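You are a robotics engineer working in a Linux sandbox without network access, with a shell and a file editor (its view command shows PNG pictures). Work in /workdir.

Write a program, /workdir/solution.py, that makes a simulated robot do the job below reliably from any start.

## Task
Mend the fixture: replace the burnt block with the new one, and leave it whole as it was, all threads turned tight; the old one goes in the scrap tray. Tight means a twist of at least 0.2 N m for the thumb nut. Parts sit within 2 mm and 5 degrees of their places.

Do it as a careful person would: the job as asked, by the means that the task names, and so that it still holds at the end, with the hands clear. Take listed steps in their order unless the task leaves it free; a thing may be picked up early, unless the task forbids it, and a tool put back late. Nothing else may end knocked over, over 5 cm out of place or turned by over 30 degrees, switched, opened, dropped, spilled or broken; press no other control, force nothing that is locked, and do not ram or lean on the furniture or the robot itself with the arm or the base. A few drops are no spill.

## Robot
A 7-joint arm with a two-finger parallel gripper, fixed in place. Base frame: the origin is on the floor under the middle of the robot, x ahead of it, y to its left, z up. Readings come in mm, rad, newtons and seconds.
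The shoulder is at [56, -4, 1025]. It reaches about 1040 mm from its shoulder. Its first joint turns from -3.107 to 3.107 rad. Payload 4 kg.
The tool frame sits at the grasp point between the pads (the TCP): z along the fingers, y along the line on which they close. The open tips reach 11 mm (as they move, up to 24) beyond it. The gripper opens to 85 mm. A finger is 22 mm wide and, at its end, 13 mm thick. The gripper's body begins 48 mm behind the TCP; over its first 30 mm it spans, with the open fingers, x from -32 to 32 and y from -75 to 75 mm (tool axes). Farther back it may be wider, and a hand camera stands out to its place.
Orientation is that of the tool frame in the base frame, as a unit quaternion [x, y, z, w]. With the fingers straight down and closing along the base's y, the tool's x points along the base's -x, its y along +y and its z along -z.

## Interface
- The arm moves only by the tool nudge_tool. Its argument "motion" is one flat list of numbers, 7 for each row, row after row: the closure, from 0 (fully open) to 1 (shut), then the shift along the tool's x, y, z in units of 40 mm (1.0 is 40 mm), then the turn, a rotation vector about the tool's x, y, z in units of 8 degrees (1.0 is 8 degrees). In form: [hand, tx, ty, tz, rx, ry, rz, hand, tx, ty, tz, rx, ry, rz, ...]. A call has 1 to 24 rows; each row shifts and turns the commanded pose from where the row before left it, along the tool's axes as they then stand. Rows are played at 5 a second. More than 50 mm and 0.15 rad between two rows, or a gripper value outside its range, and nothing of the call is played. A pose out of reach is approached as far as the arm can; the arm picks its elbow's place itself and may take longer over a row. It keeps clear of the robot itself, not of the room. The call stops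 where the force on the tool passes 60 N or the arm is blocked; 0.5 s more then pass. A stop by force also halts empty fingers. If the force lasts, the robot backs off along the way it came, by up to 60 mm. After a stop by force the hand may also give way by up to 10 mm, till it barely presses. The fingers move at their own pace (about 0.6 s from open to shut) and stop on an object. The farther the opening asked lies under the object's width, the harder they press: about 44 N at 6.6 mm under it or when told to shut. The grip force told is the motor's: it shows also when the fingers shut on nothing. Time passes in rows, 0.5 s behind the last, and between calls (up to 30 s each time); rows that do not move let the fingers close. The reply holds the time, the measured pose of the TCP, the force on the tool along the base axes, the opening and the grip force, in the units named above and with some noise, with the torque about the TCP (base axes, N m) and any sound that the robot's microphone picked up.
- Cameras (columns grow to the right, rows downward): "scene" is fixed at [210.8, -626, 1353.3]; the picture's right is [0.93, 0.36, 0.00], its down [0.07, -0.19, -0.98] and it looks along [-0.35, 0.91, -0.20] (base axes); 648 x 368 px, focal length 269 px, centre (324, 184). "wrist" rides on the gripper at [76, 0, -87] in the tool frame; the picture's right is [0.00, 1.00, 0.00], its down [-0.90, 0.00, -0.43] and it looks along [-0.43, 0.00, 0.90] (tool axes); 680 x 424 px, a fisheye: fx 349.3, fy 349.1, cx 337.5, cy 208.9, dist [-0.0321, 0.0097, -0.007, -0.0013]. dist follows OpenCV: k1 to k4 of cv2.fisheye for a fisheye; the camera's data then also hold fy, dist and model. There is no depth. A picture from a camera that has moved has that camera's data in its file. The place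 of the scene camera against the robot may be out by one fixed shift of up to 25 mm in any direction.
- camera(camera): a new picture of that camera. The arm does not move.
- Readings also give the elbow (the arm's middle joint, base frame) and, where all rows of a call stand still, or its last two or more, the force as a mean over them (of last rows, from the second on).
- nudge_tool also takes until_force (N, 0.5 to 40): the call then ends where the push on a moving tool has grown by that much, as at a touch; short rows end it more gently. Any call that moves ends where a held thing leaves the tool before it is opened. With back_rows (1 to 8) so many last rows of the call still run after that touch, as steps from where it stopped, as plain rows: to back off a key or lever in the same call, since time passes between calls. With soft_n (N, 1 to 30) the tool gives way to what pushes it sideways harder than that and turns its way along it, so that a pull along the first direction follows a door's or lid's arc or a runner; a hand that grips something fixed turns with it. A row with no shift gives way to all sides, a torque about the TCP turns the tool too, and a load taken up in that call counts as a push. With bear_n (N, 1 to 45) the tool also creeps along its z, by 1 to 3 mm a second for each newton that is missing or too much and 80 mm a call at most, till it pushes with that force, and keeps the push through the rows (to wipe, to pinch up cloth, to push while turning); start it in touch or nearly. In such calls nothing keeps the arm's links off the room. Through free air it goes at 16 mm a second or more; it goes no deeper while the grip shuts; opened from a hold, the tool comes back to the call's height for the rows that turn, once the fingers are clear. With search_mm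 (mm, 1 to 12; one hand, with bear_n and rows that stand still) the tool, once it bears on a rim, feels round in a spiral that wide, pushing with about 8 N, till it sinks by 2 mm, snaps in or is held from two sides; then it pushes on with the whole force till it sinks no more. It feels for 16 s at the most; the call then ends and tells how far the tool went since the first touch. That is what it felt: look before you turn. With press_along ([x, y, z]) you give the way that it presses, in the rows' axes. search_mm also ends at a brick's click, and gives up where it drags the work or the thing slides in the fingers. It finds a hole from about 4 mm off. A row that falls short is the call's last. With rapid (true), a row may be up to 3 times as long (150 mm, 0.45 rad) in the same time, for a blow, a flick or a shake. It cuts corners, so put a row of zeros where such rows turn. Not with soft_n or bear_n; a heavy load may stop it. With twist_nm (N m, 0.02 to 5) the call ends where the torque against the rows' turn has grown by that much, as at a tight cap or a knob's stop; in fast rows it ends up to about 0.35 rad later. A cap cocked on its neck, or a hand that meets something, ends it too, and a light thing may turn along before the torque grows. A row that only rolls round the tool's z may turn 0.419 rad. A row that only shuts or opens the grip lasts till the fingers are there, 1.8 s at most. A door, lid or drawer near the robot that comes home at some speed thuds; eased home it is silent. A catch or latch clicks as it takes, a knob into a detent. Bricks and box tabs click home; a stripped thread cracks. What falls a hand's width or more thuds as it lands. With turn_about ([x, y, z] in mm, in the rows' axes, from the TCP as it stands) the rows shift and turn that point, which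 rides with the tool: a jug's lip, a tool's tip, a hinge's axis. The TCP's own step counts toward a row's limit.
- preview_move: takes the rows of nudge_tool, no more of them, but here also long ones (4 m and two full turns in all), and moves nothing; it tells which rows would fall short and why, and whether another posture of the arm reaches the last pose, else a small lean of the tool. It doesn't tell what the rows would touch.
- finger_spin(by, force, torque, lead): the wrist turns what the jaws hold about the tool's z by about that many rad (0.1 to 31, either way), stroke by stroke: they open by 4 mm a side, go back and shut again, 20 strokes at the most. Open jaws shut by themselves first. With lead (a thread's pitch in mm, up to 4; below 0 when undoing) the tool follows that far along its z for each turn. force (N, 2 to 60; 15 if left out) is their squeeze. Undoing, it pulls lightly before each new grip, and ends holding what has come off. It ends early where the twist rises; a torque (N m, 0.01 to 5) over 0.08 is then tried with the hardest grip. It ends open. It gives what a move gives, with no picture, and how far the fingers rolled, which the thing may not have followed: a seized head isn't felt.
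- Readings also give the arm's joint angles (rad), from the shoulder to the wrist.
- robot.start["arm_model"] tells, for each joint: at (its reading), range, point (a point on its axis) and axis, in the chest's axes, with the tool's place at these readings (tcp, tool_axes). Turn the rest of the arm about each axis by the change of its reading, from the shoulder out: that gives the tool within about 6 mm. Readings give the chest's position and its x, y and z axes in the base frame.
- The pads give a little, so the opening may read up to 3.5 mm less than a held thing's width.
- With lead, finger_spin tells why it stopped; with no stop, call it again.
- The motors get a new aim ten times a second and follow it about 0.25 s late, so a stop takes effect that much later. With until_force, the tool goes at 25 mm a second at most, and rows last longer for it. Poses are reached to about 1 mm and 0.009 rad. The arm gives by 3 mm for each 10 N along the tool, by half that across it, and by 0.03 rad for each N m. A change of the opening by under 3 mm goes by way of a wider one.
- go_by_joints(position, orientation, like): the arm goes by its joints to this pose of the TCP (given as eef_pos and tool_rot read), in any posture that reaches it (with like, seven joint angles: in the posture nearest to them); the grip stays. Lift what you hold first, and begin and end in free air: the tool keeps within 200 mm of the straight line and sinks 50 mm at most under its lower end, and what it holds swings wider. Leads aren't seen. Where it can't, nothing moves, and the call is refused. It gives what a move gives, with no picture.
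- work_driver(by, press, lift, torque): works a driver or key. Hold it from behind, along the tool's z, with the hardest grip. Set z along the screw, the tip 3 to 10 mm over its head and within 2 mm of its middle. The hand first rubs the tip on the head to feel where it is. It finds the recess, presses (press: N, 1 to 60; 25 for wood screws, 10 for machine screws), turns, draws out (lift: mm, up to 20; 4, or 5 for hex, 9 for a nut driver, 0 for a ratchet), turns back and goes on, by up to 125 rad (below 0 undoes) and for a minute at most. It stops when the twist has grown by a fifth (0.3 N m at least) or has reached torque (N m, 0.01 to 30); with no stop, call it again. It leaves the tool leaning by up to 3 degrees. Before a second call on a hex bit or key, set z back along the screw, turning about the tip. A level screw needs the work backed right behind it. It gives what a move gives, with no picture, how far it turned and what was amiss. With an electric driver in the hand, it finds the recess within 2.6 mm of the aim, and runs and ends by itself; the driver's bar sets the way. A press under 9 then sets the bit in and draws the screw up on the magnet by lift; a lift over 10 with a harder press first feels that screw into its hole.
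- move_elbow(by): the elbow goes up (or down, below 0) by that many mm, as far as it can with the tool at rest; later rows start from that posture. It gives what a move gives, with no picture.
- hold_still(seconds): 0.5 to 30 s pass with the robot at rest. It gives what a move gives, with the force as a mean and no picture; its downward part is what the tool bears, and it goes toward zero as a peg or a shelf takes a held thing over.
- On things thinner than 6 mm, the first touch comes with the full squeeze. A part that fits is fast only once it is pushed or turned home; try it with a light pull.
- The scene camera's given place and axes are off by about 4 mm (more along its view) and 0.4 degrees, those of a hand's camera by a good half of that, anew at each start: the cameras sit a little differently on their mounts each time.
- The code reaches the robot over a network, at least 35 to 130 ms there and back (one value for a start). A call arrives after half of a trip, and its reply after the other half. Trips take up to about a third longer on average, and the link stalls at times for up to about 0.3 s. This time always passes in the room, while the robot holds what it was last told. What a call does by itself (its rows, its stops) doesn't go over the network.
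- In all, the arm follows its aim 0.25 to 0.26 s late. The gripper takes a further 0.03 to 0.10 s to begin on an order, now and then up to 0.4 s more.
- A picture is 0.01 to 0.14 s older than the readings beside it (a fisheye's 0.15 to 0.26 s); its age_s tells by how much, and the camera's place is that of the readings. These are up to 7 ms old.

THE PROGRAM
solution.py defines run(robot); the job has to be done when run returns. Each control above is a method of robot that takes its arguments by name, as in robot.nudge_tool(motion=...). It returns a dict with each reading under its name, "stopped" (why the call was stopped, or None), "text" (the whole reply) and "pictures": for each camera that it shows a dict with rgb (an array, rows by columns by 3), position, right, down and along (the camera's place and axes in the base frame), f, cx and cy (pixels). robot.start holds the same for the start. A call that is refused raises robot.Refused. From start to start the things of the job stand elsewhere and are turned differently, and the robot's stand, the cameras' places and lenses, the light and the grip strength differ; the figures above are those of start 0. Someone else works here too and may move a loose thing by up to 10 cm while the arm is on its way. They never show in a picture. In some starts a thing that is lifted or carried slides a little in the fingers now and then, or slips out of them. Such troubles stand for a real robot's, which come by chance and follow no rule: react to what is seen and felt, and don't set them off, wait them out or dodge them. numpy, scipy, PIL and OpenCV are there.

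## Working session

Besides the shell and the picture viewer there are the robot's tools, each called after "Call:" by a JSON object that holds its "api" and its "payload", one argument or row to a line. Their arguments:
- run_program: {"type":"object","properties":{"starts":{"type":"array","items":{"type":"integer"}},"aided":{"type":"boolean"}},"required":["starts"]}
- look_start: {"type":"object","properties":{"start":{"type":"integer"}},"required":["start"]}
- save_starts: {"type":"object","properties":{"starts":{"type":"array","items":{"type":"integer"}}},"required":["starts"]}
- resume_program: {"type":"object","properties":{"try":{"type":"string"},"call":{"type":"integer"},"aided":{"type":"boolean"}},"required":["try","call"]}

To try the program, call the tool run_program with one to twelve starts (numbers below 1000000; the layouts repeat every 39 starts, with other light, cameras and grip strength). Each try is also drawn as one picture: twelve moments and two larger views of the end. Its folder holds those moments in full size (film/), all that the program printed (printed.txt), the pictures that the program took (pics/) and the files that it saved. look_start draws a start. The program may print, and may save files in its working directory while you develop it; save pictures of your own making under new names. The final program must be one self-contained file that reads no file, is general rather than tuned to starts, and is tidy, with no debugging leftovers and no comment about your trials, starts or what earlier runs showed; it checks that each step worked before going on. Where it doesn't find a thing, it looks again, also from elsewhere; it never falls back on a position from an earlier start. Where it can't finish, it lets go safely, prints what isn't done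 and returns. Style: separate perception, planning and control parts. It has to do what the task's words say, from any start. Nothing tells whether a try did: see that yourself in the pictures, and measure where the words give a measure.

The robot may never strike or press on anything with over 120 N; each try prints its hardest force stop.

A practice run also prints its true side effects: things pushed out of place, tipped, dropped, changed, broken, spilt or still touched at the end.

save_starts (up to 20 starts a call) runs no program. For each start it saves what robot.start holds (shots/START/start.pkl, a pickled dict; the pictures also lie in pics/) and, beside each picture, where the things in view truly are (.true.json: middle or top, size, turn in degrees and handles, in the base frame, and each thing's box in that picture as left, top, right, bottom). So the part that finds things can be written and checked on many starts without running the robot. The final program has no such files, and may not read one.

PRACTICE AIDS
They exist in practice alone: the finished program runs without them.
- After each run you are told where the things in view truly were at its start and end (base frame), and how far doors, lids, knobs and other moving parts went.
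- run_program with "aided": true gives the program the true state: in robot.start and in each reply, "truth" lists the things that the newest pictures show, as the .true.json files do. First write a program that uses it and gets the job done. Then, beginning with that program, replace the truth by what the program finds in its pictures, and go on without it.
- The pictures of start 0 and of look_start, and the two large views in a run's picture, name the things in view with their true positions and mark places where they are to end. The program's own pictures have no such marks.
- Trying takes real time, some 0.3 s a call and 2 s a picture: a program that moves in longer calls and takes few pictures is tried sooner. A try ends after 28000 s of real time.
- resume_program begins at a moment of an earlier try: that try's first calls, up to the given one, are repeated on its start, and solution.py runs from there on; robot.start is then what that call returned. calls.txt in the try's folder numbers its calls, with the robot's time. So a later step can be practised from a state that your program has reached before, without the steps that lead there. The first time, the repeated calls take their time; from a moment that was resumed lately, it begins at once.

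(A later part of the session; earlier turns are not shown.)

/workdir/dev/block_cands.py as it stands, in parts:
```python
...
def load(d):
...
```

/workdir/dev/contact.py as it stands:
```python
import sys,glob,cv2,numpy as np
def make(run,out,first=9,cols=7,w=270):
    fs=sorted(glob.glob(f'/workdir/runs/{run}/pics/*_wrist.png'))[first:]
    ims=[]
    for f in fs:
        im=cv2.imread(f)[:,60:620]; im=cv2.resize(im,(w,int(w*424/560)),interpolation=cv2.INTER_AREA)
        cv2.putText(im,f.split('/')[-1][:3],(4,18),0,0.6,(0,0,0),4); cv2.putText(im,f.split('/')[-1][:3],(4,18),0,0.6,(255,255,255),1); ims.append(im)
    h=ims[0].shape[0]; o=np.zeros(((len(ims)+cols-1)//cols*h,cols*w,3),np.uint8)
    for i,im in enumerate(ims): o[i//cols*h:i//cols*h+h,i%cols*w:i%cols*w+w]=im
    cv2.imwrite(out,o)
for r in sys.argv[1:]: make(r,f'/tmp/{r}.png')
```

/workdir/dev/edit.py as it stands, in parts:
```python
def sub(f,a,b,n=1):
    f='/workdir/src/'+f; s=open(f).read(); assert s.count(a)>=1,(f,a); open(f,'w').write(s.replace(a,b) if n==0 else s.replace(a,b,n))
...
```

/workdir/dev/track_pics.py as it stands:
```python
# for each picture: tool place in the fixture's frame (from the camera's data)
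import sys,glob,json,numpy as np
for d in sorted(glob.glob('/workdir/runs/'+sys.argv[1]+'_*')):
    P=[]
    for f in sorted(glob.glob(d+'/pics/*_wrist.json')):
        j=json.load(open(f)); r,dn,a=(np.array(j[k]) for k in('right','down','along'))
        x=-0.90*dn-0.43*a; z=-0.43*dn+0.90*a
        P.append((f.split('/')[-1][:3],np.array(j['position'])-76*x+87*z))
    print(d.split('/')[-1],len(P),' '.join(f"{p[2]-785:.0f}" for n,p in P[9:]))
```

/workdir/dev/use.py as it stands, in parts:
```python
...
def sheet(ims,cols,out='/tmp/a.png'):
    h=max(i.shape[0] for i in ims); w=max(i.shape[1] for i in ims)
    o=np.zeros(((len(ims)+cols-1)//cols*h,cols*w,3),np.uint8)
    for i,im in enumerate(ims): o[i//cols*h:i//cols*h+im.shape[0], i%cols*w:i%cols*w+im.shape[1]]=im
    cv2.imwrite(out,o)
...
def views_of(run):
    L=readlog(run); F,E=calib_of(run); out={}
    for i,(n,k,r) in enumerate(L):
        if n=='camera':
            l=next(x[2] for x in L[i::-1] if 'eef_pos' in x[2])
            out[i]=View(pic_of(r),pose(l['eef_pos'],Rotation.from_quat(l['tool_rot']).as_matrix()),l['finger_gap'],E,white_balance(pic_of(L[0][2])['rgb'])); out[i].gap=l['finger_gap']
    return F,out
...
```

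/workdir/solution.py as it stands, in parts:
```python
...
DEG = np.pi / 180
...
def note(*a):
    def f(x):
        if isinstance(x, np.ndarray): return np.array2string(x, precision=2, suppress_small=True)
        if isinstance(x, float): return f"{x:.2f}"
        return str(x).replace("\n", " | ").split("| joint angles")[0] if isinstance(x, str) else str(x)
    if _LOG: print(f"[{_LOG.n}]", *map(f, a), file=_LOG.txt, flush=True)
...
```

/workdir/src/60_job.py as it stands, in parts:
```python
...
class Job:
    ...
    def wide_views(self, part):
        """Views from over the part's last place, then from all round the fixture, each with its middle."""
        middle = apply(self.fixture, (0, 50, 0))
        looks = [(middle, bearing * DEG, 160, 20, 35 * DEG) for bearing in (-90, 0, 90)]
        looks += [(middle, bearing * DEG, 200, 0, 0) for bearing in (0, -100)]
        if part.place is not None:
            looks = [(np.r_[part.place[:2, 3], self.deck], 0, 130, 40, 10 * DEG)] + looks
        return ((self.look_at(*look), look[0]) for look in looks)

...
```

Call:
{"api": "run_program", "payload": {
  "starts": [786386,29,68,107,146,18,57,19,58,35,9,17],
  "aided": true
}}

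```text
start 786386: the program ran to its end; ended at 112 s after 76 calls; force stops 0; side effects: none; picture: runs/059_start786386/film.png
truly, at the start (base frame, mm): new block middle [404.0, 386.0, 763.0], turned -160.0 degrees; clamp plate middle [243.0, 426.0, 795.0], turned -45.0 degrees; thumb nut middle [210.0, 459.0, 807.0], turned -45.0 degrees; thumb nut middle [275.0, 394.0, 807.0], turned -45.0 degrees; burnt block middle [243.0, 426.0, 798.0], turned -45.0 degrees; scrap tray top [509.0, 227.0, 754.0], turned -53.0 degrees; scrap tray middle [509.0, 227.0, 765.0], turned -53.0 degrees
truly, at the end (base frame, mm): new block middle [404.0, 386.0, 763.0], turned -160.0 degrees; clamp plate middle [243.0, 426.0, 795.0], turned -45.0 degrees; thumb nut middle [210.0, 459.0, 807.0], turned -45.0 degrees; thumb nut middle [275.0, 394.0, 807.0], turned -45.0 degrees; burnt block middle [243.0, 426.0, 798.0], turned -45.0 degrees; scrap tray top [509.0, 227.0, 754.0], turned -53.0 degrees; leaflet middle [10.0, 785.0, 883.0], turned -34.0 degrees; scrap tray middle [509.0, 227.0, 765.0], turned -53.0 degrees
VIEWS -/- -/- -/- 4/1 -/- v v <FellShort> v v v v gripped

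start 29: the program ran to its end; ended at 103 s after 74 calls; force stops 0; side effects: none; picture: runs/059_start29/film.png
truly, at the start (base frame, mm): new block middle [404.0, 386.0, 763.0], turned -160.0 degrees; clamp plate middle [243.0, 426.0, 795.0], turned -45.0 degrees; thumb nut middle [210.0, 459.0, 807.0], turned -45.0 degrees; thumb nut middle [275.0, 394.0, 807.0], turned -45.0 degrees; burnt block middle [243.0, 426.0, 798.0], turned -45.0 degrees; scrap tray top [509.0, 227.0, 754.0], turned -53.0 degrees; scrap tray middle [509.0, 227.0, 765.0], turned -53.0 degrees
truly, at the end (base frame, mm): new block middle [404.0, 386.0, 763.0], turned -160.0 degrees; clamp plate middle [243.0, 426.0, 795.0], turned -45.0 degrees; thumb nut middle [210.0, 459.0, 807.0], turned -45.0 degrees; thumb nut middle [275.0, 394.0, 807.0], turned -45.0 degrees; burnt block middle [243.0, 426.0, 798.0], turned -45.0 degrees; scrap tray top [509.0, 227.0, 754.0], turned -53.0 degrees; leaflet middle [10.0, 785.0, 883.0], turned -34.0 degrees; scrap tray middle [509.0, 227.0, 765.0], turned -53.0 degrees
VIEWS -/1 <FellShort> -/1 -/- 1/1 -/- v v <FellShort> v v v v gripped

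start 68: the program ran to its end; ended at 102 s after 75 calls; force stops 0; side effects: none; picture: runs/059_start68/film.png
truly, at the start (base frame, mm): new block middle [404.0, 386.0, 763.0], turned -160.0 degrees; clamp plate middle [243.0, 426.0, 795.0], turned -45.0 degrees; thumb nut middle [210.0, 459.0, 807.0], turned -45.0 degrees; thumb nut middle [275.0, 394.0, 807.0], turned -45.0 degrees; burnt block middle [243.0, 426.0, 798.0], turned -45.0 degrees; scrap tray top [509.0, 227.0, 754.0], turned -53.0 degrees; scrap tray middle [509.0, 227.0, 765.0], turned -53.0 degrees
truly, at the end (base frame, mm): new block middle [404.0, 386.0, 763.0], turned -160.0 degrees; clamp plate middle [243.0, 426.0, 795.0], turned -45.0 degrees; thumb nut middle [210.0, 459.0, 807.0], turned -45.0 degrees; thumb nut middle [275.0, 394.0, 807.0], turned -45.0 degrees; burnt block middle [243.0, 426.0, 798.0], turned -45.0 degrees; scrap tray top [509.0, 227.0, 754.0], turned -53.0 degrees; leaflet middle [10.0, 785.0, 883.0], turned -34.0 degrees; scrap tray middle [509.0, 227.0, 765.0], turned -53.0 degrees
VIEWS -/- 17/- -/- 4/2 -/- v v v v v v gripped

start 107: the program ran to its end; ended at 101 s after 72 calls; force stops 0; side effects: none; picture: runs/059_start107/film.png
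truly, at the start (base frame, mm): new block middle [404.0, 386.0, 763.0], turned -160.0 degrees; clamp plate middle [243.0, 426.0, 795.0], turned -45.0 degrees; thumb nut middle [210.0, 459.0, 807.0], turned -45.0 degrees; thumb nut middle [275.0, 394.0, 807.0], turned -45.0 degrees; burnt block middle [243.0, 426.0, 798.0], turned -45.0 degrees; scrap tray top [509.0, 227.0, 754.0], turned -53.0 degrees; scrap tray middle [509.0, 227.0, 765.0], turned -53.0 degrees
truly, at the end (base frame, mm): new block middle [404.0, 386.0, 763.0], turned -160.0 degrees; clamp plate middle [243.0, 426.0, 795.0], turned -45.0 degrees; thumb nut middle [210.0, 459.0, 807.0], turned -45.0 degrees; thumb nut middle [275.0, 394.0, 807.0], turned -45.0 degrees; burnt block middle [243.0, 426.0, 798.0], turned -45.0 degrees; scrap tray top [509.0, 227.0, 754.0], turned -53.0 degrees; leaflet middle [10.0, 785.0, 883.0], turned -34.0 degrees; scrap tray middle [509.0, 227.0, 765.0], turned -53.0 degrees
VIEWS -/- -/- -/- 3/0 -/- v v v v v v gripped

start 146: the program ran to its end; ended at 100 s after 76 calls; force stops 0; side effects: none; picture: runs/059_start146/film.png
truly, at the start (base frame, mm): new block middle [404.0, 386.0, 763.0], turned -160.0 degrees; clamp plate middle [243.0, 426.0, 795.0], turned -45.0 degrees; thumb nut middle [210.0, 459.0, 807.0], turned -45.0 degrees; thumb nut middle [275.0, 394.0, 807.0], turned -45.0 degrees; burnt block middle [243.0, 426.0, 798.0], turned -45.0 degrees; scrap tray top [509.0, 227.0, 754.0], turned -53.0 degrees; scrap tray middle [509.0, 227.0, 765.0], turned -53.0 degrees
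truly, at the end (base frame, mm): new block middle [404.0, 386.0, 763.0], turned -160.0 degrees; clamp plate middle [243.0, 426.0, 795.0], turned -45.0 degrees; thumb nut middle [210.0, 459.0, 807.0], turned -45.0 degrees; thumb nut middle [275.0, 394.0, 807.0], turned -45.0 degrees; burnt block middle [243.0, 426.0, 798.0], turned -45.0 degrees; scrap tray top [509.0, 227.0, 754.0], turned -53.0 degrees; leaflet middle [10.0, 785.0, 883.0], turned -34.0 degrees; scrap tray middle [509.0, 227.0, 765.0], turned -53.0 degrees
VIEWS -/1 -/- -/- 1/1 -/- v v v v v v gripped

start 18: the program ran to its end; ended at 102 s after 70 calls; force stops 0; side effects: none; picture: runs/059_start18/film.png
truly, at the start (base frame, mm): new block middle [302.0, 305.0, 763.0], turned 156.0 degrees; clamp plate middle [207.0, 462.0, 795.0], turned -45.0 degrees; thumb nut middle [175.0, 494.0, 807.0], turned -45.0 degrees; thumb nut middle [240.0, 429.0, 807.0], turned -45.0 degrees; burnt block middle [207.0, 462.0, 798.0], turned -45.0 degrees; scrap tray top [411.0, 375.0, 754.0], turned -102.0 degrees; leaflet middle [-50.0, 834.0, 883.0], turned -36.0 degrees
truly, at the end (base frame, mm): new block middle [302.0, 305.0, 763.0], turned 156.0 degrees; clamp plate middle [207.0, 462.0, 795.0], turned -45.0 degrees; thumb nut middle [175.0, 494.0, 807.0], turned -45.0 degrees; thumb nut middle [240.0, 429.0, 807.0], turned -45.0 degrees; burnt block middle [207.0, 462.0, 798.0], turned -45.0 degrees; scrap tray top [411.0, 375.0, 754.0], turned -102.0 degrees; scrap tray middle [411.0, 375.0, 765.0], turned -102.0 degrees; leaflet middle [-50.0, 834.0, 883.0], turned -36.0 degrees
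VIEWS 14/- 10/- -/- 6/2 -/- v v v v v v gripped

start 57: the program ran to its end; ended at 103 s after 77 calls; force stops 0; side effects: none; picture: runs/059_start57/film.png
truly, at the start (base frame, mm): new block middle [302.0, 305.0, 763.0], turned 156.0 degrees; clamp plate middle [207.0, 462.0, 795.0], turned -45.0 degrees; thumb nut middle [175.0, 494.0, 807.0], turned -45.0 degrees; thumb nut middle [240.0, 429.0, 807.0], turned -45.0 degrees; burnt block middle [207.0, 462.0, 798.0], turned -45.0 degrees; scrap tray top [411.0, 375.0, 754.0], turned -102.0 degrees; scrap tray middle [411.0, 375.0, 765.0], turned -102.0 degrees
truly, at the end (base frame, mm): new block middle [302.0, 305.0, 763.0], turned 156.0 degrees; clamp plate middle [207.0, 462.0, 795.0], turned -45.0 degrees; thumb nut middle [175.0, 494.0, 807.0], turned -45.0 degrees; thumb nut middle [240.0, 429.0, 807.0], turned -45.0 degrees; burnt block middle [207.0, 462.0, 798.0], turned -45.0 degrees; scrap tray top [411.0, 375.0, 754.0], turned -102.0 degrees; scrap tray middle [411.0, 375.0, 765.0], turned -102.0 degrees; leaflet middle [-50.0, 834.0, 883.0], turned -36.0 degrees
VIEWS 14/1 6/- -/- 5/1 -/- v v v v v v gripped

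start 19: the program ran to its end; ended at 107 s after 75 calls; force stops 0; side effects: none; picture: runs/059_start19/film.png
truly, at the start (base frame, mm): new block middle [368.0, 447.0, 763.0], turned 60.0 degrees; clamp plate middle [172.0, 497.0, 795.0], turned -45.0 degrees; thumb nut middle [139.0, 530.0, 807.0], turned -45.0 degrees; thumb nut middle [204.0, 465.0, 807.0], turned -45.0 degrees; burnt block middle [172.0, 497.0, 798.0], turned -45.0 degrees; scrap tray top [445.0, 321.0, 754.0], turned -73.0 degrees; scrap tray middle [445.0, 321.0, 765.0], turned -73.0 degrees
truly, at the end (base frame, mm): new block middle [368.0, 447.0, 763.0], turned 60.0 degrees; clamp plate middle [172.0, 497.0, 795.0], turned -45.0 degrees; thumb nut middle [139.0, 530.0, 807.0], turned -45.0 degrees; thumb nut middle [204.0, 465.0, 807.0], turned -45.0 degrees; burnt block middle [172.0, 497.0, 798.0], turned -45.0 degrees; scrap tray top [445.0, 321.0, 754.0], turned -73.0 degrees; leaflet middle [-26.0, 833.0, 883.0], turned -34.0 degrees; scrap tray middle [445.0, 321.0, 765.0], turned -73.0 degrees
VIEWS -/1 -/1 -/- 1/0 -/- v v v v v v gripped

start 58: the program ran to its end; ended at 100 s after 73 calls; force stops 0; side effects: none; picture: runs/059_start58/film.png
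truly, at the start (base frame, mm): new block middle [368.0, 447.0, 763.0], turned 60.0 degrees; clamp plate middle [172.0, 497.0, 795.0], turned -45.0 degrees; thumb nut middle [139.0, 530.0, 807.0], turned -45.0 degrees; thumb nut middle [204.0, 465.0, 807.0], turned -45.0 degrees; burnt block middle [172.0, 497.0, 798.0], turned -45.0 degrees; scrap tray top [445.0, 321.0, 754.0], turned -73.0 degrees; scrap tray middle [445.0, 321.0, 765.0], turned -73.0 degrees
truly, at the end (base frame, mm): new block middle [368.0, 447.0, 763.0], turned 60.0 degrees; clamp plate middle [172.0, 497.0, 795.0], turned -45.0 degrees; thumb nut middle [139.0, 530.0, 807.0], turned -45.0 degrees; thumb nut middle [204.0, 465.0, 807.0], turned -45.0 degrees; burnt block middle [172.0, 497.0, 798.0], turned -45.0 degrees; scrap tray top [445.0, 321.0, 754.0], turned -73.0 degrees; leaflet middle [-26.0, 833.0, 883.0], turned -34.0 degrees; scrap tray middle [445.0, 321.0, 765.0], turned -73.0 degrees
VIEWS -/1 -/0 -/- 16/0 -/- v v v v v v gripped

start 35: the program ran to its end; ended at 100 s after 77 calls; force stops 0; side effects: none; picture: runs/059_start35/film.png
truly, at the start (base frame, mm): new block middle [439.0, 417.0, 763.0], turned -139.0 degrees; clamp plate middle [278.0, 462.0, 795.0], turned -45.0 degrees; thumb nut middle [245.0, 494.0, 807.0], turned -45.0 degrees; thumb nut middle [310.0, 429.0, 807.0], turned -45.0 degrees; burnt block middle [278.0, 462.0, 798.0], turned -45.0 degrees; scrap tray top [559.0, 300.0, 754.0], turned -16.0 degrees; leaflet middle [70.0, 788.0, 883.0], turned -32.0 degrees
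truly, at the end (base frame, mm): new block middle [439.0, 417.0, 763.0], turned -139.0 degrees; clamp plate middle [278.0, 462.0, 795.0], turned -45.0 degrees; thumb nut middle [245.0, 494.0, 807.0], turned -45.0 degrees; thumb nut middle [310.0, 429.0, 807.0], turned -45.0 degrees; burnt block middle [278.0, 462.0, 798.0], turned -45.0 degrees; scrap tray top [559.0, 300.0, 754.0], turned -16.0 degrees; leaflet middle [70.0, 788.0, 883.0], turned -32.0 degrees; scrap tray middle [559.0, 300.0, 765.0], turned -16.0 degrees
VIEWS -/1 6/- -/- 8/1 -/- v v v v v v gripped

start 9: the program ran to its end; ended at 99 s after 75 calls; force stops 0; side effects: none; picture: runs/059_start9/film.png
truly, at the start (base frame, mm): new block middle [382.0, 349.0, 763.0], turned -154.0 degrees; clamp plate middle [278.0, 462.0, 795.0], turned -45.0 degrees; thumb nut middle [245.0, 494.0, 807.0], turned -45.0 degrees; thumb nut middle [310.0, 429.0, 807.0], turned -45.0 degrees; burnt block middle [278.0, 462.0, 798.0], turned -45.0 degrees; scrap tray top [514.0, 322.0, 754.0], turned -34.0 degrees; scrap tray middle [514.0, 322.0, 765.0], turned -34.0 degrees
truly, at the end (base frame, mm): new block middle [382.0, 349.0, 763.0], turned -154.0 degrees; clamp plate middle [278.0, 462.0, 795.0], turned -45.0 degrees; thumb nut middle [245.0, 494.0, 807.0], turned -45.0 degrees; thumb nut middle [310.0, 429.0, 807.0], turned -45.0 degrees; burnt block middle [278.0, 462.0, 798.0], turned -45.0 degrees; leaflet middle [85.0, 775.0, 883.0], turned -32.0 degrees; scrap tray middle [514.0, 322.0, 765.0], turned -34.0 degrees
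VIEWS -/1 18/- -/- 2/1 -/- v v v v v v gripped

start 17: the program ran to its end; ended at 101 s after 77 calls; force stops 0; side effects: none; picture: runs/059_start17/film.png
truly, at the start (base frame, mm): new block middle [209.0, 429.0, 763.0], turned 167.0 degrees; clamp plate middle [136.0, 532.0, 795.0], turned -45.0 degrees; thumb nut middle [104.0, 565.0, 807.0], turned -45.0 degrees; thumb nut middle [169.0, 500.0, 807.0], turned -45.0 degrees; burnt block middle [136.0, 532.0, 798.0], turned -45.0 degrees; scrap tray top [444.0, 380.0, 754.0], turned -48.0 degrees; scrap tray middle [444.0, 380.0, 765.0], turned -48.0 degrees
truly, at the end (base frame, mm): new block middle [209.0, 429.0, 763.0], turned 167.0 degrees; clamp plate middle [136.0, 532.0, 795.0], turned -45.0 degrees; thumb nut middle [104.0, 565.0, 807.0], turned -45.0 degrees; thumb nut middle [169.0, 500.0, 807.0], turned -45.0 degrees; burnt block middle [136.0, 532.0, 798.0], turned -45.0 degrees; scrap tray top [444.0, 380.0, 754.0], turned -48.0 degrees; scrap tray middle [444.0, 380.0, 765.0], turned -48.0 degrees; leaflet middle [-134.0, 930.0, 883.0], turned -33.0 degrees
VIEWS -/1 -/- -/- 2/0 -/1 v v v v v v gripped
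```

```bash
cd /workdir && python3 - <<'E'
exec(open('/workdir/dev/use.py').read())
ims=[]
for run in ('059_start107','059_start9'):
    F,V=views_of(run); k=sorted(V); ims+=[cv2.resize(V[i].rgb[...,::-1].astype(np.uint8),None,fx=0.55,fy=0.55,interpolation=cv2.INTER_AREA) for i in k[-11:-6]]
sheet(ims,5)
E
grep -h "spot" runs/059_start107/notes.txt | cut -c1-260
```

```text
[27] spot new block [(0.92, '(143.2,85.7,-35.0 yaw 64.7 tilt 0.0 ends 0)'), (0.57, '(150.9,101.7,-35.0 yaw 65.1 tilt 0.0 ends 0)'), (0.49, '(136.4,71.4,-35.0 yaw 64.1 tilt 0.0 ends 0)'), (0.24, '(4.2,74.5,-0.0 yaw 44.1 tilt 0.0 ends -0)')]
[30] spot new block [(0.76, '(143.4,84.9,-35.0 yaw 65.1 tilt 0.0 ends 0)'), (0.29, '(151.8,103.1,-35.0 yaw 69.3 tilt 0.0 ends 0)'), (0.31, '(136.3,71.3,-35.0 yaw 68.3 tilt 0.0 ends -0)'), (0.16, '(-6.0,85.3,-0.0 yaw -158.3 tilt 0.0 ends -0)')]
[33] spot new block [(0.33, '(148.4,94.2,-35.0 yaw 70.6 tilt 0.0 ends -0)'), (0.21, '(-0.4,89.8,-0.0 yaw 57.6 tilt 0.0 ends -0)'), (0.12, '(8.3,75.8,-0.0 yaw 71.4 tilt 0.0 ends 0)')]
[37] spot new block [(0.22, '(-0.8,89.7,-0.0 yaw 58.5 tilt 0.0 ends -0)'), (0.17, '(8.0,76.0,-0.0 yaw -161.6 tilt 0.0 ends 0)')]
[40] spot new block [(0.84, '(143.1,85.4,-35.0 yaw 64.8 tilt 0.0 ends 0)'), (0.35, '(150.0,101.0,-35.0 yaw 66.5 tilt 0.0 ends 0)'), (0.34, '(136.2,71.3,-35.0 yaw 63.9 tilt 0.0 ends -0)'), (0.17, '(-10.2,88.3,-0.0 yaw -136.2 tilt 0.0 ends 0)')]
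[43] spot new block [(0.17, '(8.7,91.3,-0.0 yaw 107.2 tilt 0.0 ends 0)'), (0.16, '(-5.8,82.7,-0.0 yaw 146.2 tilt 0.0 ends 0)')]
```

View /tmp/a.png

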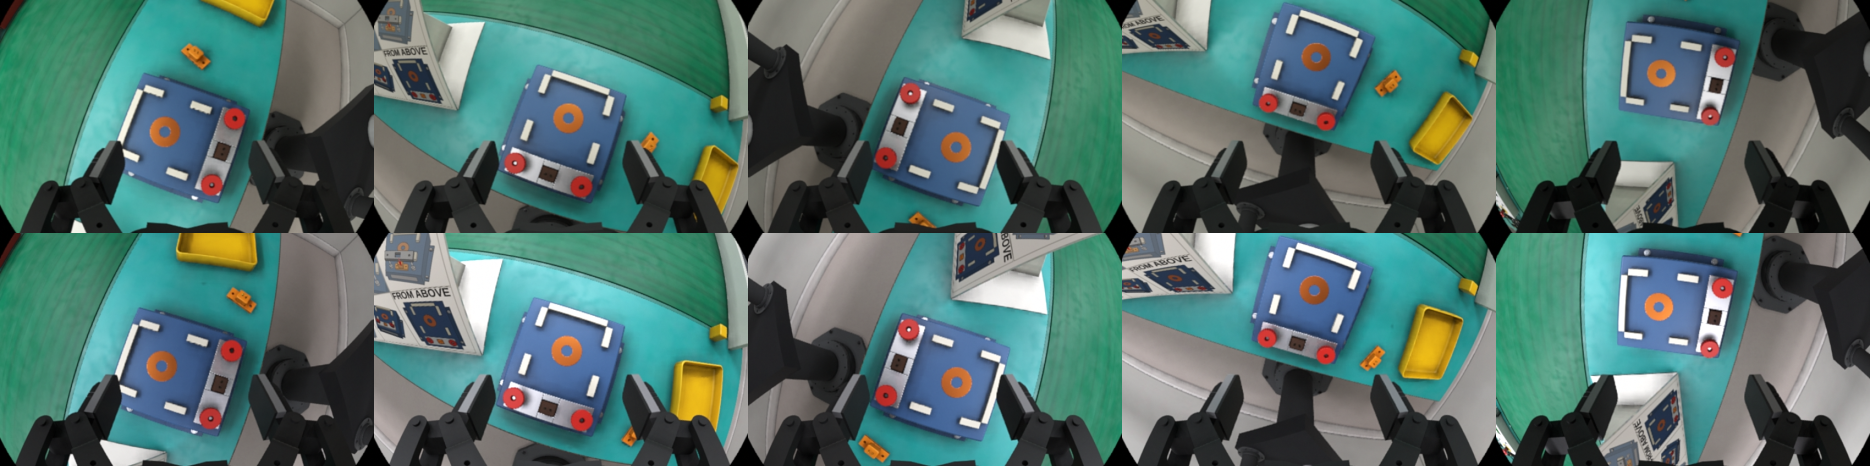

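```bash
cd /workdir && python3 - <<'E'
exec(open('/workdir/dev/edit.py').read())
sub('60_job.py','''        looks = [(middle, bearing * DEG, 160, 20, 35 * DEG) for bearing in (-90, 0, 90)]
        looks += [(middle, bearing * DEG, 200, 0, 0) for bearing in (0, -100)]
''','''        looks = [(middle, bearing * DEG, 200, 0, 0) for bearing in (0, -100)]
        looks += [(middle, bearing * DEG, 160, 20, 35 * DEG) for bearing in (-90, 0, 90)]
''')
E
python3 build.py final && cp solution.py dev/solution_final_060.py && md5sum solution.py && awk 'length>120' solution.py | wc -l && grep -c "note(\|# dev" solution.py; diff dev/solution_final_054.py solution.py; python3 -m pyflakes solution.py 2>&1 | head; python3 -c "
import json; p=json.load(open('dev/pool.json')); print(len(p), p[48:60], p[60:72], p[72:84], p[84:96])"
```

```text
1740 lines
67faca7b9e392514b226dc7b1ebff788  solution.py
0
0
6a7
> from contextlib import suppress
244c245,246
< ORANGE = ((14, 46), (0.50, 1), (0.20, 1))
---
> ORANGE = ((14, 40), (0.50, 1), (0.20, 1))
> ORANGE_IN_GLARE = ((14, 50), (0.50, 1), (0.20, 1))
892a895,898
> class FellShort(Stopped):
>     """The arm met nothing, but could go only part of the way."""
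> 
> 
979c985
<             raise Stopped(self.reading["stopped"] or "the aim is out of reach")
---
>             raise Stopped(self.reading["stopped"]) if self.reading["stopped"] else FellShort("the aim is out of reach")
984c990
<         raise Stopped("the arm fell short of its aim")
---
>         raise FellShort("the arm fell short of its aim")
1159c1165
<         """A view of the point from above, the tool so far over it and back from it."""
---
>         """A view of the point from above, the tool so far over it and back from it, or as near that as it gets."""
1162c1168,1169
<         self.arm.travel(self.reach.leaned(tool_down(place, way, lean)), self.clear_height())
---
>         with suppress(FellShort):
>             self.arm.travel(self.reach.leaned(tool_down(place, way, lean)), self.clear_height())
1220c1227,1229
<         overview.camera = overview.stated @ self.arm.mount_error
---
>         overviews = overview, views[0]
>         for view in overviews:
>             view.camera = view.stated @ self.arm.mount_error
1222c1231,1232
<             part.place = self.spot(part, overview, self.fixture[:3, 3], 520, CLEAR_FIT)
---
>             seen = (self.spot(part, view, self.fixture[:3, 3], 520, CLEAR_FIT) for view in overviews)
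>             part.place = next((place for place in seen if place is not None), None)
1262,1263c1272,1273
<         looks = [(middle, bearing * DEG, 160, 20, 35 * DEG) for bearing in (-90, 0, 90)]
<         looks += [(middle, bearing * DEG, 200, 0, 0) for bearing in (0, -100)]
---
>         looks = [(middle, bearing * DEG, 200, 0, 0) for bearing in (0, -100)]
>         looks += [(middle, bearing * DEG, 160, 20, 35 * DEG) for bearing in (-90, 0, 90)]
1703c1713,1714
<         if max(view.share(ORANGE, apply(self.fixture, circle((0, 0, 19), 7, 16)[0])) for view in views) < 0.5:
---
>         window = apply(self.fixture, circle((0, 0, 19), 7, 16)[0])
>         if max(view.share(ORANGE_IN_GLARE, window) for view in views) < 0.5:
python3.13: No module named pyflakes
180 [894265, 911861, 283919, 782412, 894295, 937886, 113451, 80216, 664166, 34351, 596247, 808645] [7139, 40314, 14919, 530913, 117992, 598132, 128613, 771047, 87413, 588272, 539186, 496506] [448951, 919848, 736657, 242105, 403653, 936226, 213253, 997543, 711961, 443956, 597725, 582112] [48833, 74681, 37306, 176542, 18288, 54076, 945839, 961825, 726772, 974452, 540762, 530854]
```

Call:
{"api": "run_program", "payload": {
  "starts": [894265,911861,283919,782412,894295,937886,113451,80216,664166,34351,596247,808645]
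}}

```text
start 894265: the program ran to its end; ended at 798 s after 477 calls; force stops 0; side effects: none; picture: runs/060_start894265/film.png
truly, at the start (base frame, mm): new block middle [397.0, 510.0, 763.0], turned 107.0 degrees; clamp plate middle [278.0, 603.0, 795.0], turned -45.0 degrees; thumb nut middle [245.0, 636.0, 807.0], turned -45.0 degrees; thumb nut middle [310.0, 571.0, 807.0], turned -45.0 degrees; burnt block middle [278.0, 603.0, 798.0], turned -45.0 degrees; scrap tray top [543.0, 419.0, 754.0], turned -57.0 degrees; scrap tray middle [543.0, 419.0, 765.0], turned -57.0 degrees
truly, at the end (base frame, mm): new block middle [278.0, 603.0, 798.0], turned 135.0 degrees; clamp plate middle [277.0, 603.0, 795.0], turned -45.0 degrees; thumb nut middle [245.0, 636.0, 807.0], turned 31.0 degrees; thumb nut middle [310.0, 571.0, 807.0], turned 169.0 degrees; burnt block middle [543.0, 420.0, 767.0], turned -73.0 degrees; scrap tray top [543.0, 419.0, 754.0], turned -57.0 degrees; scrap tray middle [543.0, 419.0, 765.0], turned -57.0 degrees; leaflet middle [77.0, 931.0, 883.0], turned -33.0 degrees
The fixture is mended.

start 911861: the program ran to its end; ended at 790 s after 464 calls; force stops 0; side effects: none; picture: runs/060_start911861/film.png
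truly, at the start (base frame, mm): new block middle [365.0, 453.0, 763.0], turned 145.0 degrees; clamp plate middle [313.0, 568.0, 795.0], turned -45.0 degrees; thumb nut middle [281.0, 600.0, 807.0], turned -45.0 degrees; thumb nut middle [346.0, 535.0, 807.0], turned -45.0 degrees; burnt block middle [313.0, 568.0, 798.0], turned -45.0 degrees; scrap tray top [543.0, 468.0, 754.0], turned 158.0 degrees
truly, at the end (base frame, mm): new block middle [313.0, 568.0, 798.0], turned 135.0 degrees; clamp plate middle [313.0, 568.0, 795.0], turned -45.0 degrees; thumb nut middle [281.0, 600.0, 807.0], turned 38.0 degrees; thumb nut middle [346.0, 535.0, 807.0], turned 156.0 degrees; burnt block middle [543.0, 469.0, 767.0], turned -67.0 degrees; scrap tray top [543.0, 468.0, 754.0], turned 158.0 degrees; scrap tray middle [543.0, 468.0, 765.0], turned 158.0 degrees
The fixture is mended.

start 283919: the program ran to its end; ended at 830 s after 511 calls; force stops 0; side effects: none; picture: runs/060_start283919/film.png
truly, at the start (base frame, mm): new block middle [422.0, 548.0, 763.0], turned 140.0 degrees; clamp plate middle [207.0, 603.0, 795.0], turned -45.0 degrees; thumb nut middle [175.0, 636.0, 807.0], turned -45.0 degrees; thumb nut middle [240.0, 571.0, 807.0], turned -45.0 degrees; burnt block middle [207.0, 603.0, 798.0], turned -45.0 degrees; scrap tray top [507.0, 452.0, 754.0], turned -35.0 degrees; scrap tray middle [507.0, 452.0, 765.0], turned -35.0 degrees
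truly, at the end (base frame, mm): new block middle [207.0, 603.0, 798.0], turned 135.0 degrees; clamp plate middle [207.0, 603.0, 795.0], turned -45.0 degrees; thumb nut middle [175.0, 636.0, 807.0], turned 25.0 degrees; thumb nut middle [240.0, 571.0, 807.0], turned 169.0 degrees; burnt block middle [507.0, 451.0, 767.0], turned -75.0 degrees; scrap tray top [507.0, 452.0, 754.0], turned -35.0 degrees; scrap tray middle [507.0, 452.0, 765.0], turned -35.0 degrees; leaflet middle [-5.0, 940.0, 883.0], turned -32.0 degrees
The fixture is mended.

start 782412: the program ran to its end; ended at 783 s after 463 calls; force stops 0; side effects: none; picture: runs/060_start782412/film.png
truly, at the start (base frame, mm): new block middle [477.0, 487.0, 763.0], turned 35.0 degrees; clamp plate middle [313.0, 568.0, 795.0], turned -45.0 degrees; thumb nut middle [281.0, 600.0, 807.0], turned -45.0 degrees; thumb nut middle [346.0, 535.0, 807.0], turned -45.0 degrees; burnt block middle [313.0, 568.0, 798.0], turned -45.0 degrees; scrap tray top [582.0, 377.0, 754.0], turned -26.0 degrees
truly, at the end (base frame, mm): new block middle [313.0, 568.0, 798.0], turned 135.0 degrees; clamp plate middle [313.0, 567.0, 795.0], turned -45.0 degrees; thumb nut middle [281.0, 600.0, 807.0], turned 39.0 degrees; thumb nut middle [346.0, 535.0, 807.0], turned 174.0 degrees; burnt block middle [582.0, 379.0, 767.0], turned -75.0 degrees; scrap tray top [582.0, 377.0, 754.0], turned -26.0 degrees; scrap tray middle [582.0, 377.0, 765.0], turned -26.0 degrees
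The fixture is mended.

start 894295: the program ran to its end; ended at 808 s after 458 calls; force stops 0; side effects: none; picture: runs/060_start894295/film.png
truly, at the start (base frame, mm): new block middle [354.0, 332.0, 763.0], turned 124.0 degrees; clamp plate middle [278.0, 462.0, 795.0], turned -45.0 degrees; thumb nut middle [245.0, 494.0, 807.0], turned -45.0 degrees; thumb nut middle [310.0, 429.0, 807.0], turned -45.0 degrees; burnt block middle [278.0, 462.0, 798.0], turned -45.0 degrees; scrap tray top [494.0, 357.0, 754.0], turned 125.0 degrees; scrap tray middle [494.0, 357.0, 765.0], turned 125.0 degrees
truly, at the end (base frame, mm): new block middle [278.0, 462.0, 798.0], turned 135.0 degrees; clamp plate middle [277.0, 462.0, 795.0], turned -45.0 degrees; thumb nut middle [245.0, 494.0, 807.0], turned 33.0 degrees; thumb nut middle [310.0, 429.0, 807.0], turned -175.0 degrees; burnt block middle [494.0, 358.0, 767.0], turned -70.0 degrees; scrap tray top [494.0, 357.0, 754.0], turned 125.0 degrees; scrap tray middle [494.0, 357.0, 765.0], turned 125.0 degrees
The fixture is mended.

start 937886: the program ran to its end; ended at 838 s after 506 calls; force stops 0; side effects: none; picture: runs/060_start937886/film.png
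truly, at the start (base frame, mm): new block middle [367.0, 337.0, 763.0], turned -48.0 degrees; clamp plate middle [278.0, 462.0, 795.0], turned -45.0 degrees; thumb nut middle [245.0, 494.0, 807.0], turned -45.0 degrees; thumb nut middle [310.0, 429.0, 807.0], turned -45.0 degrees; burnt block middle [278.0, 462.0, 798.0], turned -45.0 degrees; scrap tray top [503.0, 427.0, 754.0], turned -48.0 degrees; scrap tray middle [503.0, 427.0, 765.0], turned -48.0 degrees
truly, at the end (base frame, mm): new block middle [278.0, 462.0, 798.0], turned -45.0 degrees; clamp plate middle [278.0, 461.0, 795.0], turned -45.0 degrees; thumb nut middle [245.0, 494.0, 807.0], turned 27.0 degrees; thumb nut middle [310.0, 429.0, 807.0], turned 174.0 degrees; burnt block middle [504.0, 429.0, 767.0], turned -66.0 degrees; scrap tray top [503.0, 427.0, 754.0], turned -48.0 degrees; scrap tray middle [503.0, 427.0, 765.0], turned -48.0 degrees; leaflet middle [60.0, 818.0, 883.0], turned -34.0 degrees
The fixture is mended.

start 113451: the program ran to its end; ended at 944 s after 534 calls; force stops 0; side effects: none; picture: runs/060_start113451/film.png
truly, at the start (base frame, mm): new block middle [397.0, 328.0, 763.0], turned 139.0 degrees; clamp plate middle [278.0, 462.0, 795.0], turned -45.0 degrees; thumb nut middle [245.0, 494.0, 807.0], turned -45.0 degrees; thumb nut middle [310.0, 429.0, 807.0], turned -45.0 degrees; burnt block middle [278.0, 462.0, 798.0], turned -45.0 degrees; scrap tray top [557.0, 301.0, 754.0], turned -43.0 degrees; scrap tray middle [557.0, 301.0, 765.0], turned -43.0 degrees
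truly, at the end (base frame, mm): new block middle [278.0, 462.0, 798.0], turned 135.0 degrees; clamp plate middle [278.0, 461.0, 795.0], turned -45.0 degrees; thumb nut middle [245.0, 494.0, 807.0], turned -55.0 degrees; thumb nut middle [310.0, 429.0, 807.0], turned -177.0 degrees; burnt block middle [559.0, 301.0, 767.0], turned -78.0 degrees; scrap tray top [557.0, 301.0, 754.0], turned -43.0 degrees; scrap tray middle [557.0, 301.0, 765.0], turned -43.0 degrees
The fixture is mended.

start 80216: the program ran to its end; ended at 800 s after 450 calls; force stops 0; side effects: none; picture: runs/060_start80216/film.png
truly, at the start (base frame, mm): new block middle [105.0, 768.0, 763.0], turned -94.0 degrees; clamp plate middle [136.0, 603.0, 795.0], turned -45.0 degrees; thumb nut middle [104.0, 636.0, 807.0], turned -45.0 degrees; thumb nut middle [169.0, 571.0, 807.0], turned -45.0 degrees; burnt block middle [136.0, 603.0, 798.0], turned -45.0 degrees; scrap tray top [342.0, 490.0, 754.0], turned -42.0 degrees
truly, at the end (base frame, mm): new block middle [136.0, 604.0, 798.0], turned -45.0 degrees; clamp plate middle [136.0, 603.0, 795.0], turned -45.0 degrees; thumb nut middle [104.0, 636.0, 807.0], turned -171.0 degrees; thumb nut middle [169.0, 571.0, 807.0], turned 176.0 degrees; burnt block middle [342.0, 490.0, 767.0], turned -68.0 degrees; scrap tray top [342.0, 490.0, 754.0], turned -42.0 degrees; scrap tray middle [342.0, 490.0, 765.0], turned -42.0 degrees
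The fixture is mended.

start 664166: the program ran to its end; ended at 828 s after 486 calls; force stops 0; side effects: none; picture: runs/060_start664166/film.png
truly, at the start (base frame, mm): new block middle [439.0, 417.0, 763.0], turned -139.0 degrees; clamp plate middle [278.0, 462.0, 795.0], turned -45.0 degrees; thumb nut middle [245.0, 494.0, 807.0], turned -45.0 degrees; thumb nut middle [310.0, 429.0, 807.0], turned -45.0 degrees; burnt block middle [278.0, 462.0, 798.0], turned -45.0 degrees; scrap tray top [559.0, 300.0, 754.0], turned -16.0 degrees; scrap tray middle [559.0, 300.0, 765.0], turned -16.0 degrees
truly, at the end (base frame, mm): new block middle [278.0, 462.0, 798.0], turned -45.0 degrees; clamp plate middle [278.0, 461.0, 795.0], turned -45.0 degrees; thumb nut middle [245.0, 494.0, 807.0], turned 35.0 degrees; thumb nut middle [310.0, 429.0, 807.0], turned -176.0 degrees; burnt block middle [558.0, 298.0, 767.0], turned -78.0 degrees; scrap tray top [559.0, 300.0, 754.0], turned -16.0 degrees; scrap tray middle [559.0, 300.0, 765.0], turned -16.0 degrees; leaflet middle [70.0, 788.0, 883.0], turned -32.0 degrees
The fixture is mended.

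start 34351: the program ran to its end; ended at 861 s after 504 calls; force stops 0; side effects: none; picture: runs/060_start34351/film.png
truly, at the start (base frame, mm): new block middle [315.0, 522.0, 763.0], turned -52.0 degrees; clamp plate middle [243.0, 639.0, 795.0], turned -45.0 degrees; thumb nut middle [210.0, 671.0, 807.0], turned -45.0 degrees; thumb nut middle [275.0, 606.0, 807.0], turned -45.0 degrees; burnt block middle [243.0, 639.0, 798.0], turned -45.0 degrees; scrap tray top [492.0, 552.0, 754.0], turned -47.0 degrees
truly, at the end (base frame, mm): new block middle [242.0, 639.0, 798.0], turned -45.0 degrees; clamp plate middle [242.0, 638.0, 795.0], turned -45.0 degrees; thumb nut middle [210.0, 671.0, 807.0], turned -179.0 degrees; thumb nut middle [275.0, 606.0, 807.0], turned 165.0 degrees; burnt block middle [490.0, 548.0, 767.0], turned -67.0 degrees; scrap tray top [492.0, 552.0, 754.0], turned -47.0 degrees; scrap tray middle [492.0, 552.0, 765.0], turned -47.0 degrees
The fixture is mended.

start 596247: the program ran to its end; ended at 771 s after 474 calls; force stops 0; side effects: none; picture: runs/060_start596247/film.png
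truly, at the start (base frame, mm): new block middle [399.0, 420.0, 763.0], turned -21.0 degrees; clamp plate middle [243.0, 497.0, 795.0], turned -45.0 degrees; thumb nut middle [210.0, 530.0, 807.0], turned -45.0 degrees; thumb nut middle [275.0, 465.0, 807.0], turned -45.0 degrees; burnt block middle [243.0, 497.0, 798.0], turned -45.0 degrees; scrap tray top [497.0, 313.0, 754.0], turned 119.0 degrees; scrap tray middle [497.0, 313.0, 765.0], turned 119.0 degrees
truly, at the end (base frame, mm): new block middle [243.0, 497.0, 798.0], turned -45.0 degrees; clamp plate middle [243.0, 497.0, 795.0], turned -45.0 degrees; thumb nut middle [210.0, 530.0, 807.0], turned 34.0 degrees; thumb nut middle [275.0, 465.0, 807.0], turned 165.0 degrees; burnt block middle [498.0, 314.0, 767.0], turned -79.0 degrees; scrap tray middle [497.0, 313.0, 765.0], turned 119.0 degrees
The fixture is mended.

start 808645: the program ran to its end; ended at 757 s after 456 calls; force stops 0; side effects: none; picture: runs/060_start808645/film.png
truly, at the start (base frame, mm): new block middle [368.0, 447.0, 763.0], turned 60.0 degrees; clamp plate middle [172.0, 497.0, 795.0], turned -45.0 degrees; thumb nut middle [139.0, 530.0, 807.0], turned -45.0 degrees; thumb nut middle [204.0, 465.0, 807.0], turned -45.0 degrees; burnt block middle [172.0, 497.0, 798.0], turned -45.0 degrees; scrap tray top [445.0, 321.0, 754.0], turned -73.0 degrees
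truly, at the end (base frame, mm): new block middle [172.0, 497.0, 798.0], turned 135.0 degrees; clamp plate middle [172.0, 496.0, 795.0], turned -45.0 degrees; thumb nut middle [139.0, 530.0, 807.0], turned 41.0 degrees; thumb nut middle [204.0, 465.0, 807.0], turned 171.0 degrees; burnt block middle [446.0, 322.0, 767.0], turned -82.0 degrees; scrap tray top [445.0, 321.0, 754.0], turned -73.0 degrees; scrap tray middle [445.0, 321.0, 765.0], turned -73.0 degrees; leaflet middle [-26.0, 833.0, 883.0], turned -34.0 degrees
The fixture is mended.
```

```bash
cd /workdir && cat > dev/strokes.py <<'E'
import sys,glob
for d in sorted(glob.glob(f'/workdir/runs/{sys.argv[1]}_*')):
    L=[l.split() for l in open(d+'/calls.txt')]
    t=[float(l[1]) for l in L]; dt=[t[0]]+[b-a for a,b in zip(t,t[1:])]
    segs=[[]]
    for l,x in zip(L,dt):
        if l[3]=='camera': segs.append([])
        elif l[3]=='nudge_tool': segs[-1].append(x)
    long=[sum(x>3.95 for x in s) for s in segs if len(s)>22]
    print(d.split('/')[-1].ljust(18),'pics',len(segs)-1,'long calls per screwing phase',long)
E
python3 dev/strokes.py 060; python3 dev/track_pics.py 060; python3 - <<'E'
for r in ('060_start113451',):
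    L=[l.split() for l in open(f'/workdir/runs/{r}/calls.txt')]
    t=[float(l[1]) for l in L]; d=[t[0]]+[b-a for a,b in zip(t,t[1:])]
    s=''
    for l,x in zip(L,d):
        n=l[3]
        s+= 'C|' if n=='camera' else 'h ' if n=='hold_still' else f'J{x:.1f} ' if n=='go_by_joints' else f'{x:.1f} '
    print(r); print(s); print()
E
python3 dev/contact.py 060_start113451
```

```text
060_start113451    pics 51 long calls per screwing phase [20, 17, 17, 20]
060_start283919    pics 55 long calls per screwing phase [18, 17, 16, 19]
060_start34351     pics 54 long calls per screwing phase [18, 18, 16, 20]
060_start596247    pics 51 long calls per screwing phase [18, 17, 16, 20]
060_start664166    pics 50 long calls per screwing phase [18, 17, 16, 22]
060_start782412    pics 50 long calls per screwing phase [18, 18, 17, 20]
060_start80216     pics 54 long calls per screwing phase [18, 18, 16, 20]
060_start808645    pics 51 long calls per screwing phase [18, 17, 16, 20]
060_start894265    pics 51 long calls per screwing phase [18, 18, 16, 19]
060_start894295    pics 49 long calls per screwing phase [18, 17, 16, 20]
060_start911861    pics 50 long calls per screwing phase [18, 18, 16, 19]
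060_start937886    pics 50 long calls per screwing phase [18, 17, 16, 21]
060_start113451 52 92 43 29 60 45 28 59 61 44 44 27 60 57 56 104 18 0 96 59 21 48 36 31 60 60 45 55 32 24 59 59 47 64 46 60 60 48 65 47 60 120 98 99
060_start283919 56 92 44 28 59 45 28 59 61 43 84 83 84 85 43 43 26 59 60 56 102 17 -0 94 61 20 49 32 60 60 45 55 32 24 60 59 46 65 47 60 60 47 64 47 59 119 100 100
060_start34351 55 92 45 28 59 45 28 59 61 43 85 84 85 84 44 42 27 59 61 56 102 18 1 93 61 21 49 33 59 60 45 56 25 59 60 47 65 44 59 60 47 66 47 59 120 100 101
060_start596247 52 92 44 27 58 43 28 59 59 44 43 26 59 59 56 101 17 0 93 61 21 47 36 31 58 58 45 55 32 23 58 59 47 64 47 59 59 47 65 47 58 119 100 99
060_start664166 51 87 44 28 59 43 28 59 58 44 43 27 58 61 56 102 18 0 94 60 21 47 31 59 59 44 56 32 24 59 59 47 66 47 60 59 47 64 47 60 119 99 100
060_start782412 51 91 44 28 58 43 27 59 59 43 42 26 59 60 56 102 15 -0 94 61 20 47 31 58 59 45 55 32 24 59 59 47 64 47 61 59 46 65 47 59 118 101 98
060_start80216 55 96 43 28 59 43 24 59 60 43 44 27 60 60 56 101 17 4 95 61 20 84 85 84 84 21 49 33 59 60 44 56 24 59 61 47 65 47 60 60 47 65 47 59 120 101 99
060_start808645 52 87 43 28 59 43 27 60 59 45 42 26 59 59 56 102 17 0 94 59 59 21 48 31 60 60 46 56 24 60 60 47 65 47 59 60 47 65 52 47 59 118 101 100
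060_start894265 52 91 43 28 60 44 28 60 60 43 43 28 60 60 56 100 14 -0 94 58 20 48 35 31 60 59 45 55 31 24 60 59 46 64 47 59 59 47 64 48 59 120 99 101
060_start894295 50 95 45 28 59 44 28 60 59 45 43 27 60 60 55 103 17 1 95 59 21 49 31 59 60 46 57 25 60 60 48 64 47 60 59 47 65 47 60 119 100 101
060_start911861 51 94 44 24 59 46 27 60 59 44 42 30 59 62 55 103 16 1 94 59 21 49 39 34 59 59 45 57 25 59 59 47 64 47 59 60 47 65 46 60 118 101 102
060_start937886 51 87 43 26 61 45 28 60 58 44 45 30 59 61 56 100 19 0 95 62 20 50 32 59 60 46 55 33 25 59 60 48 65 47 59 59 47 64 47 59 120 100 100
060_start113451
h C|J21.0 h C|J1.3 h h C|1.8 h h C|3.2 h h C|2.5 h C|1.7 h h C|3.0 h C|1.5 h h C|6.3 1.1 1.0 1.6 1.1 1.0 1.0 1.1 1.1 5.2 6.1 1.0 1.1 5.0 5.7 1.0 1.1 1.0 5.0 5.7 1.1 1.0 1.0 1.0 1.1 5.0 5.7 1.0 1.1 5.0 5.7 1.0 1.1 1.0 5.1 6.1 1.1 5.0 5.7 1.0 1.1 1.0 1.1 1.0 5.1 5.7 1.0 1.1 5.1 1.7 5.7 1.1 1.2 5.0 1.6 0.9 3.5 0.8 h C|1.5 1.9 h C|1.6 1.3 h C|3.7 1.1 1.6 1.1 1.0 1.0 5.0 6.0 1.1 1.1 1.0 5.0 6.0 1.1 1.0 1.1 1.0 5.0 5.6 1.1 1.0 1.0 5.0 5.7 1.1 1.0 4.9 5.6 1.1 1.0 5.1 5.7 1.0 1.0 5.0 5.6 1.0 1.1 1.0 1.0 4.9 5.7 1.0 1.1 1.1 1.0 1.0 5.0 1.6 0.9 1.4 0.9 h C|1.7 1.5 h C|1.1 1.2 h C|2.3 h h C|1.0 1.0 1.0 1.1 h C|1.8 1.0 1.0 1.1 1.0 2.0 0.9 1.2 0.9 h C|1.7 2.1 h C|1.1 1.3 h h C|1.1 h h C|1.0 1.0 1.0 h C|2.2 1.0 1.0 1.1 1.0 1.5 0.8 2.4 h h C|1.1 1.0 h C|1.7 1.8 h C|1.1 1.4 1.1 h C|2.5 h C|1.7 1.0 h C|2.1 1.0 1.1 1.0 1.0 1.1 1.4 1.4 2.7 0.8 h C|1.6 1.0 1.1 1.0 1.1 1.0 1.1 1.7 h h C|8.3 1.4 h C|1.1 1.2 h C|1.1 h h C|1.0 1.0 h C|1.7 1.1 1.0 1.1 1.0 2.0 0.8 1.2 0.8 h C|1.3 1.0 1.0 1.1 1.0 1.1 1.0 1.2 1.0 3.5 h C|5.0 1.4 h C|1.1 1.4 h C|2.5 h h C|1.0 1.1 1.0 1.1 h C|1.8 1.0 1.1 1.0 1.1 1.0 1.4 1.1 1.6 h C|1.5 1.0 1.0 1.0 1.1 1.0 1.0 1.1 2.5 h C|1.1 0.8 h C|3.0 1.1 1.6 1.1 1.0 1.0 1.0 1.1 5.4 6.2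 1.0 1.0 1.1 5.3 6.0 1.1 1.0 1.0 1.0 1.1 5.1 6.0 1.1 5.0 5.6 1.1 1.0 1.1 1.0 1.4 5.1 6.1 1.0 1.1 5.0 5.6 1.1 1.1 1.0 1.8 5.1 6.0 1.0 1.1 1.0 1.1 5.1 5.6 1.0 1.1 1.1 1.3 4.3 h C|1.9 0.8 1.0 h C|1.9 1.1 1.0 1.1 1.0 1.1 1.4 0.9 1.4 h C|1.5 1.0 1.1 1.0 1.0 1.1 1.0 2.2 h C|1.1 0.8 h C|3.4 1.1 1.8 1.0 1.1 5.3 5.5 1.1 1.0 1.1 1.0 1.1 5.2 6.0 1.0 1.1 5.1 5.5 1.1 1.0 1.1 1.0 5.0 5.6 1.0 1.0 5.0 5.6 1.1 1.0 1.1 1.0 1.0 5.1 5.5 1.1 1.0 1.0 1.1 1.0 5.0 6.0 1.0 1.0 1.1 1.0 1.0 5.1 5.9 1.1 1.0 1.0 1.1 1.2 1.1 0.8 2.4 1.0 1.0 1.7 1.0 1.0 7.3 1.9 1.0 1.1 1.0 1.1 1.0 4.9 1.6 1.1 1.0 1.1 1.1 0.8 1.4 1.0 1.1 1.0 1.0 1.1 1.6 1.0 1.1 1.0 1.0 1.1 7.2 2.0 1.1 1.0 1.1 1.0 1.4 5.3 1.7 1.0 2.4 1.0 1.1 0.8 2.8 h C|3.5 h h C|3.3 h C|
```

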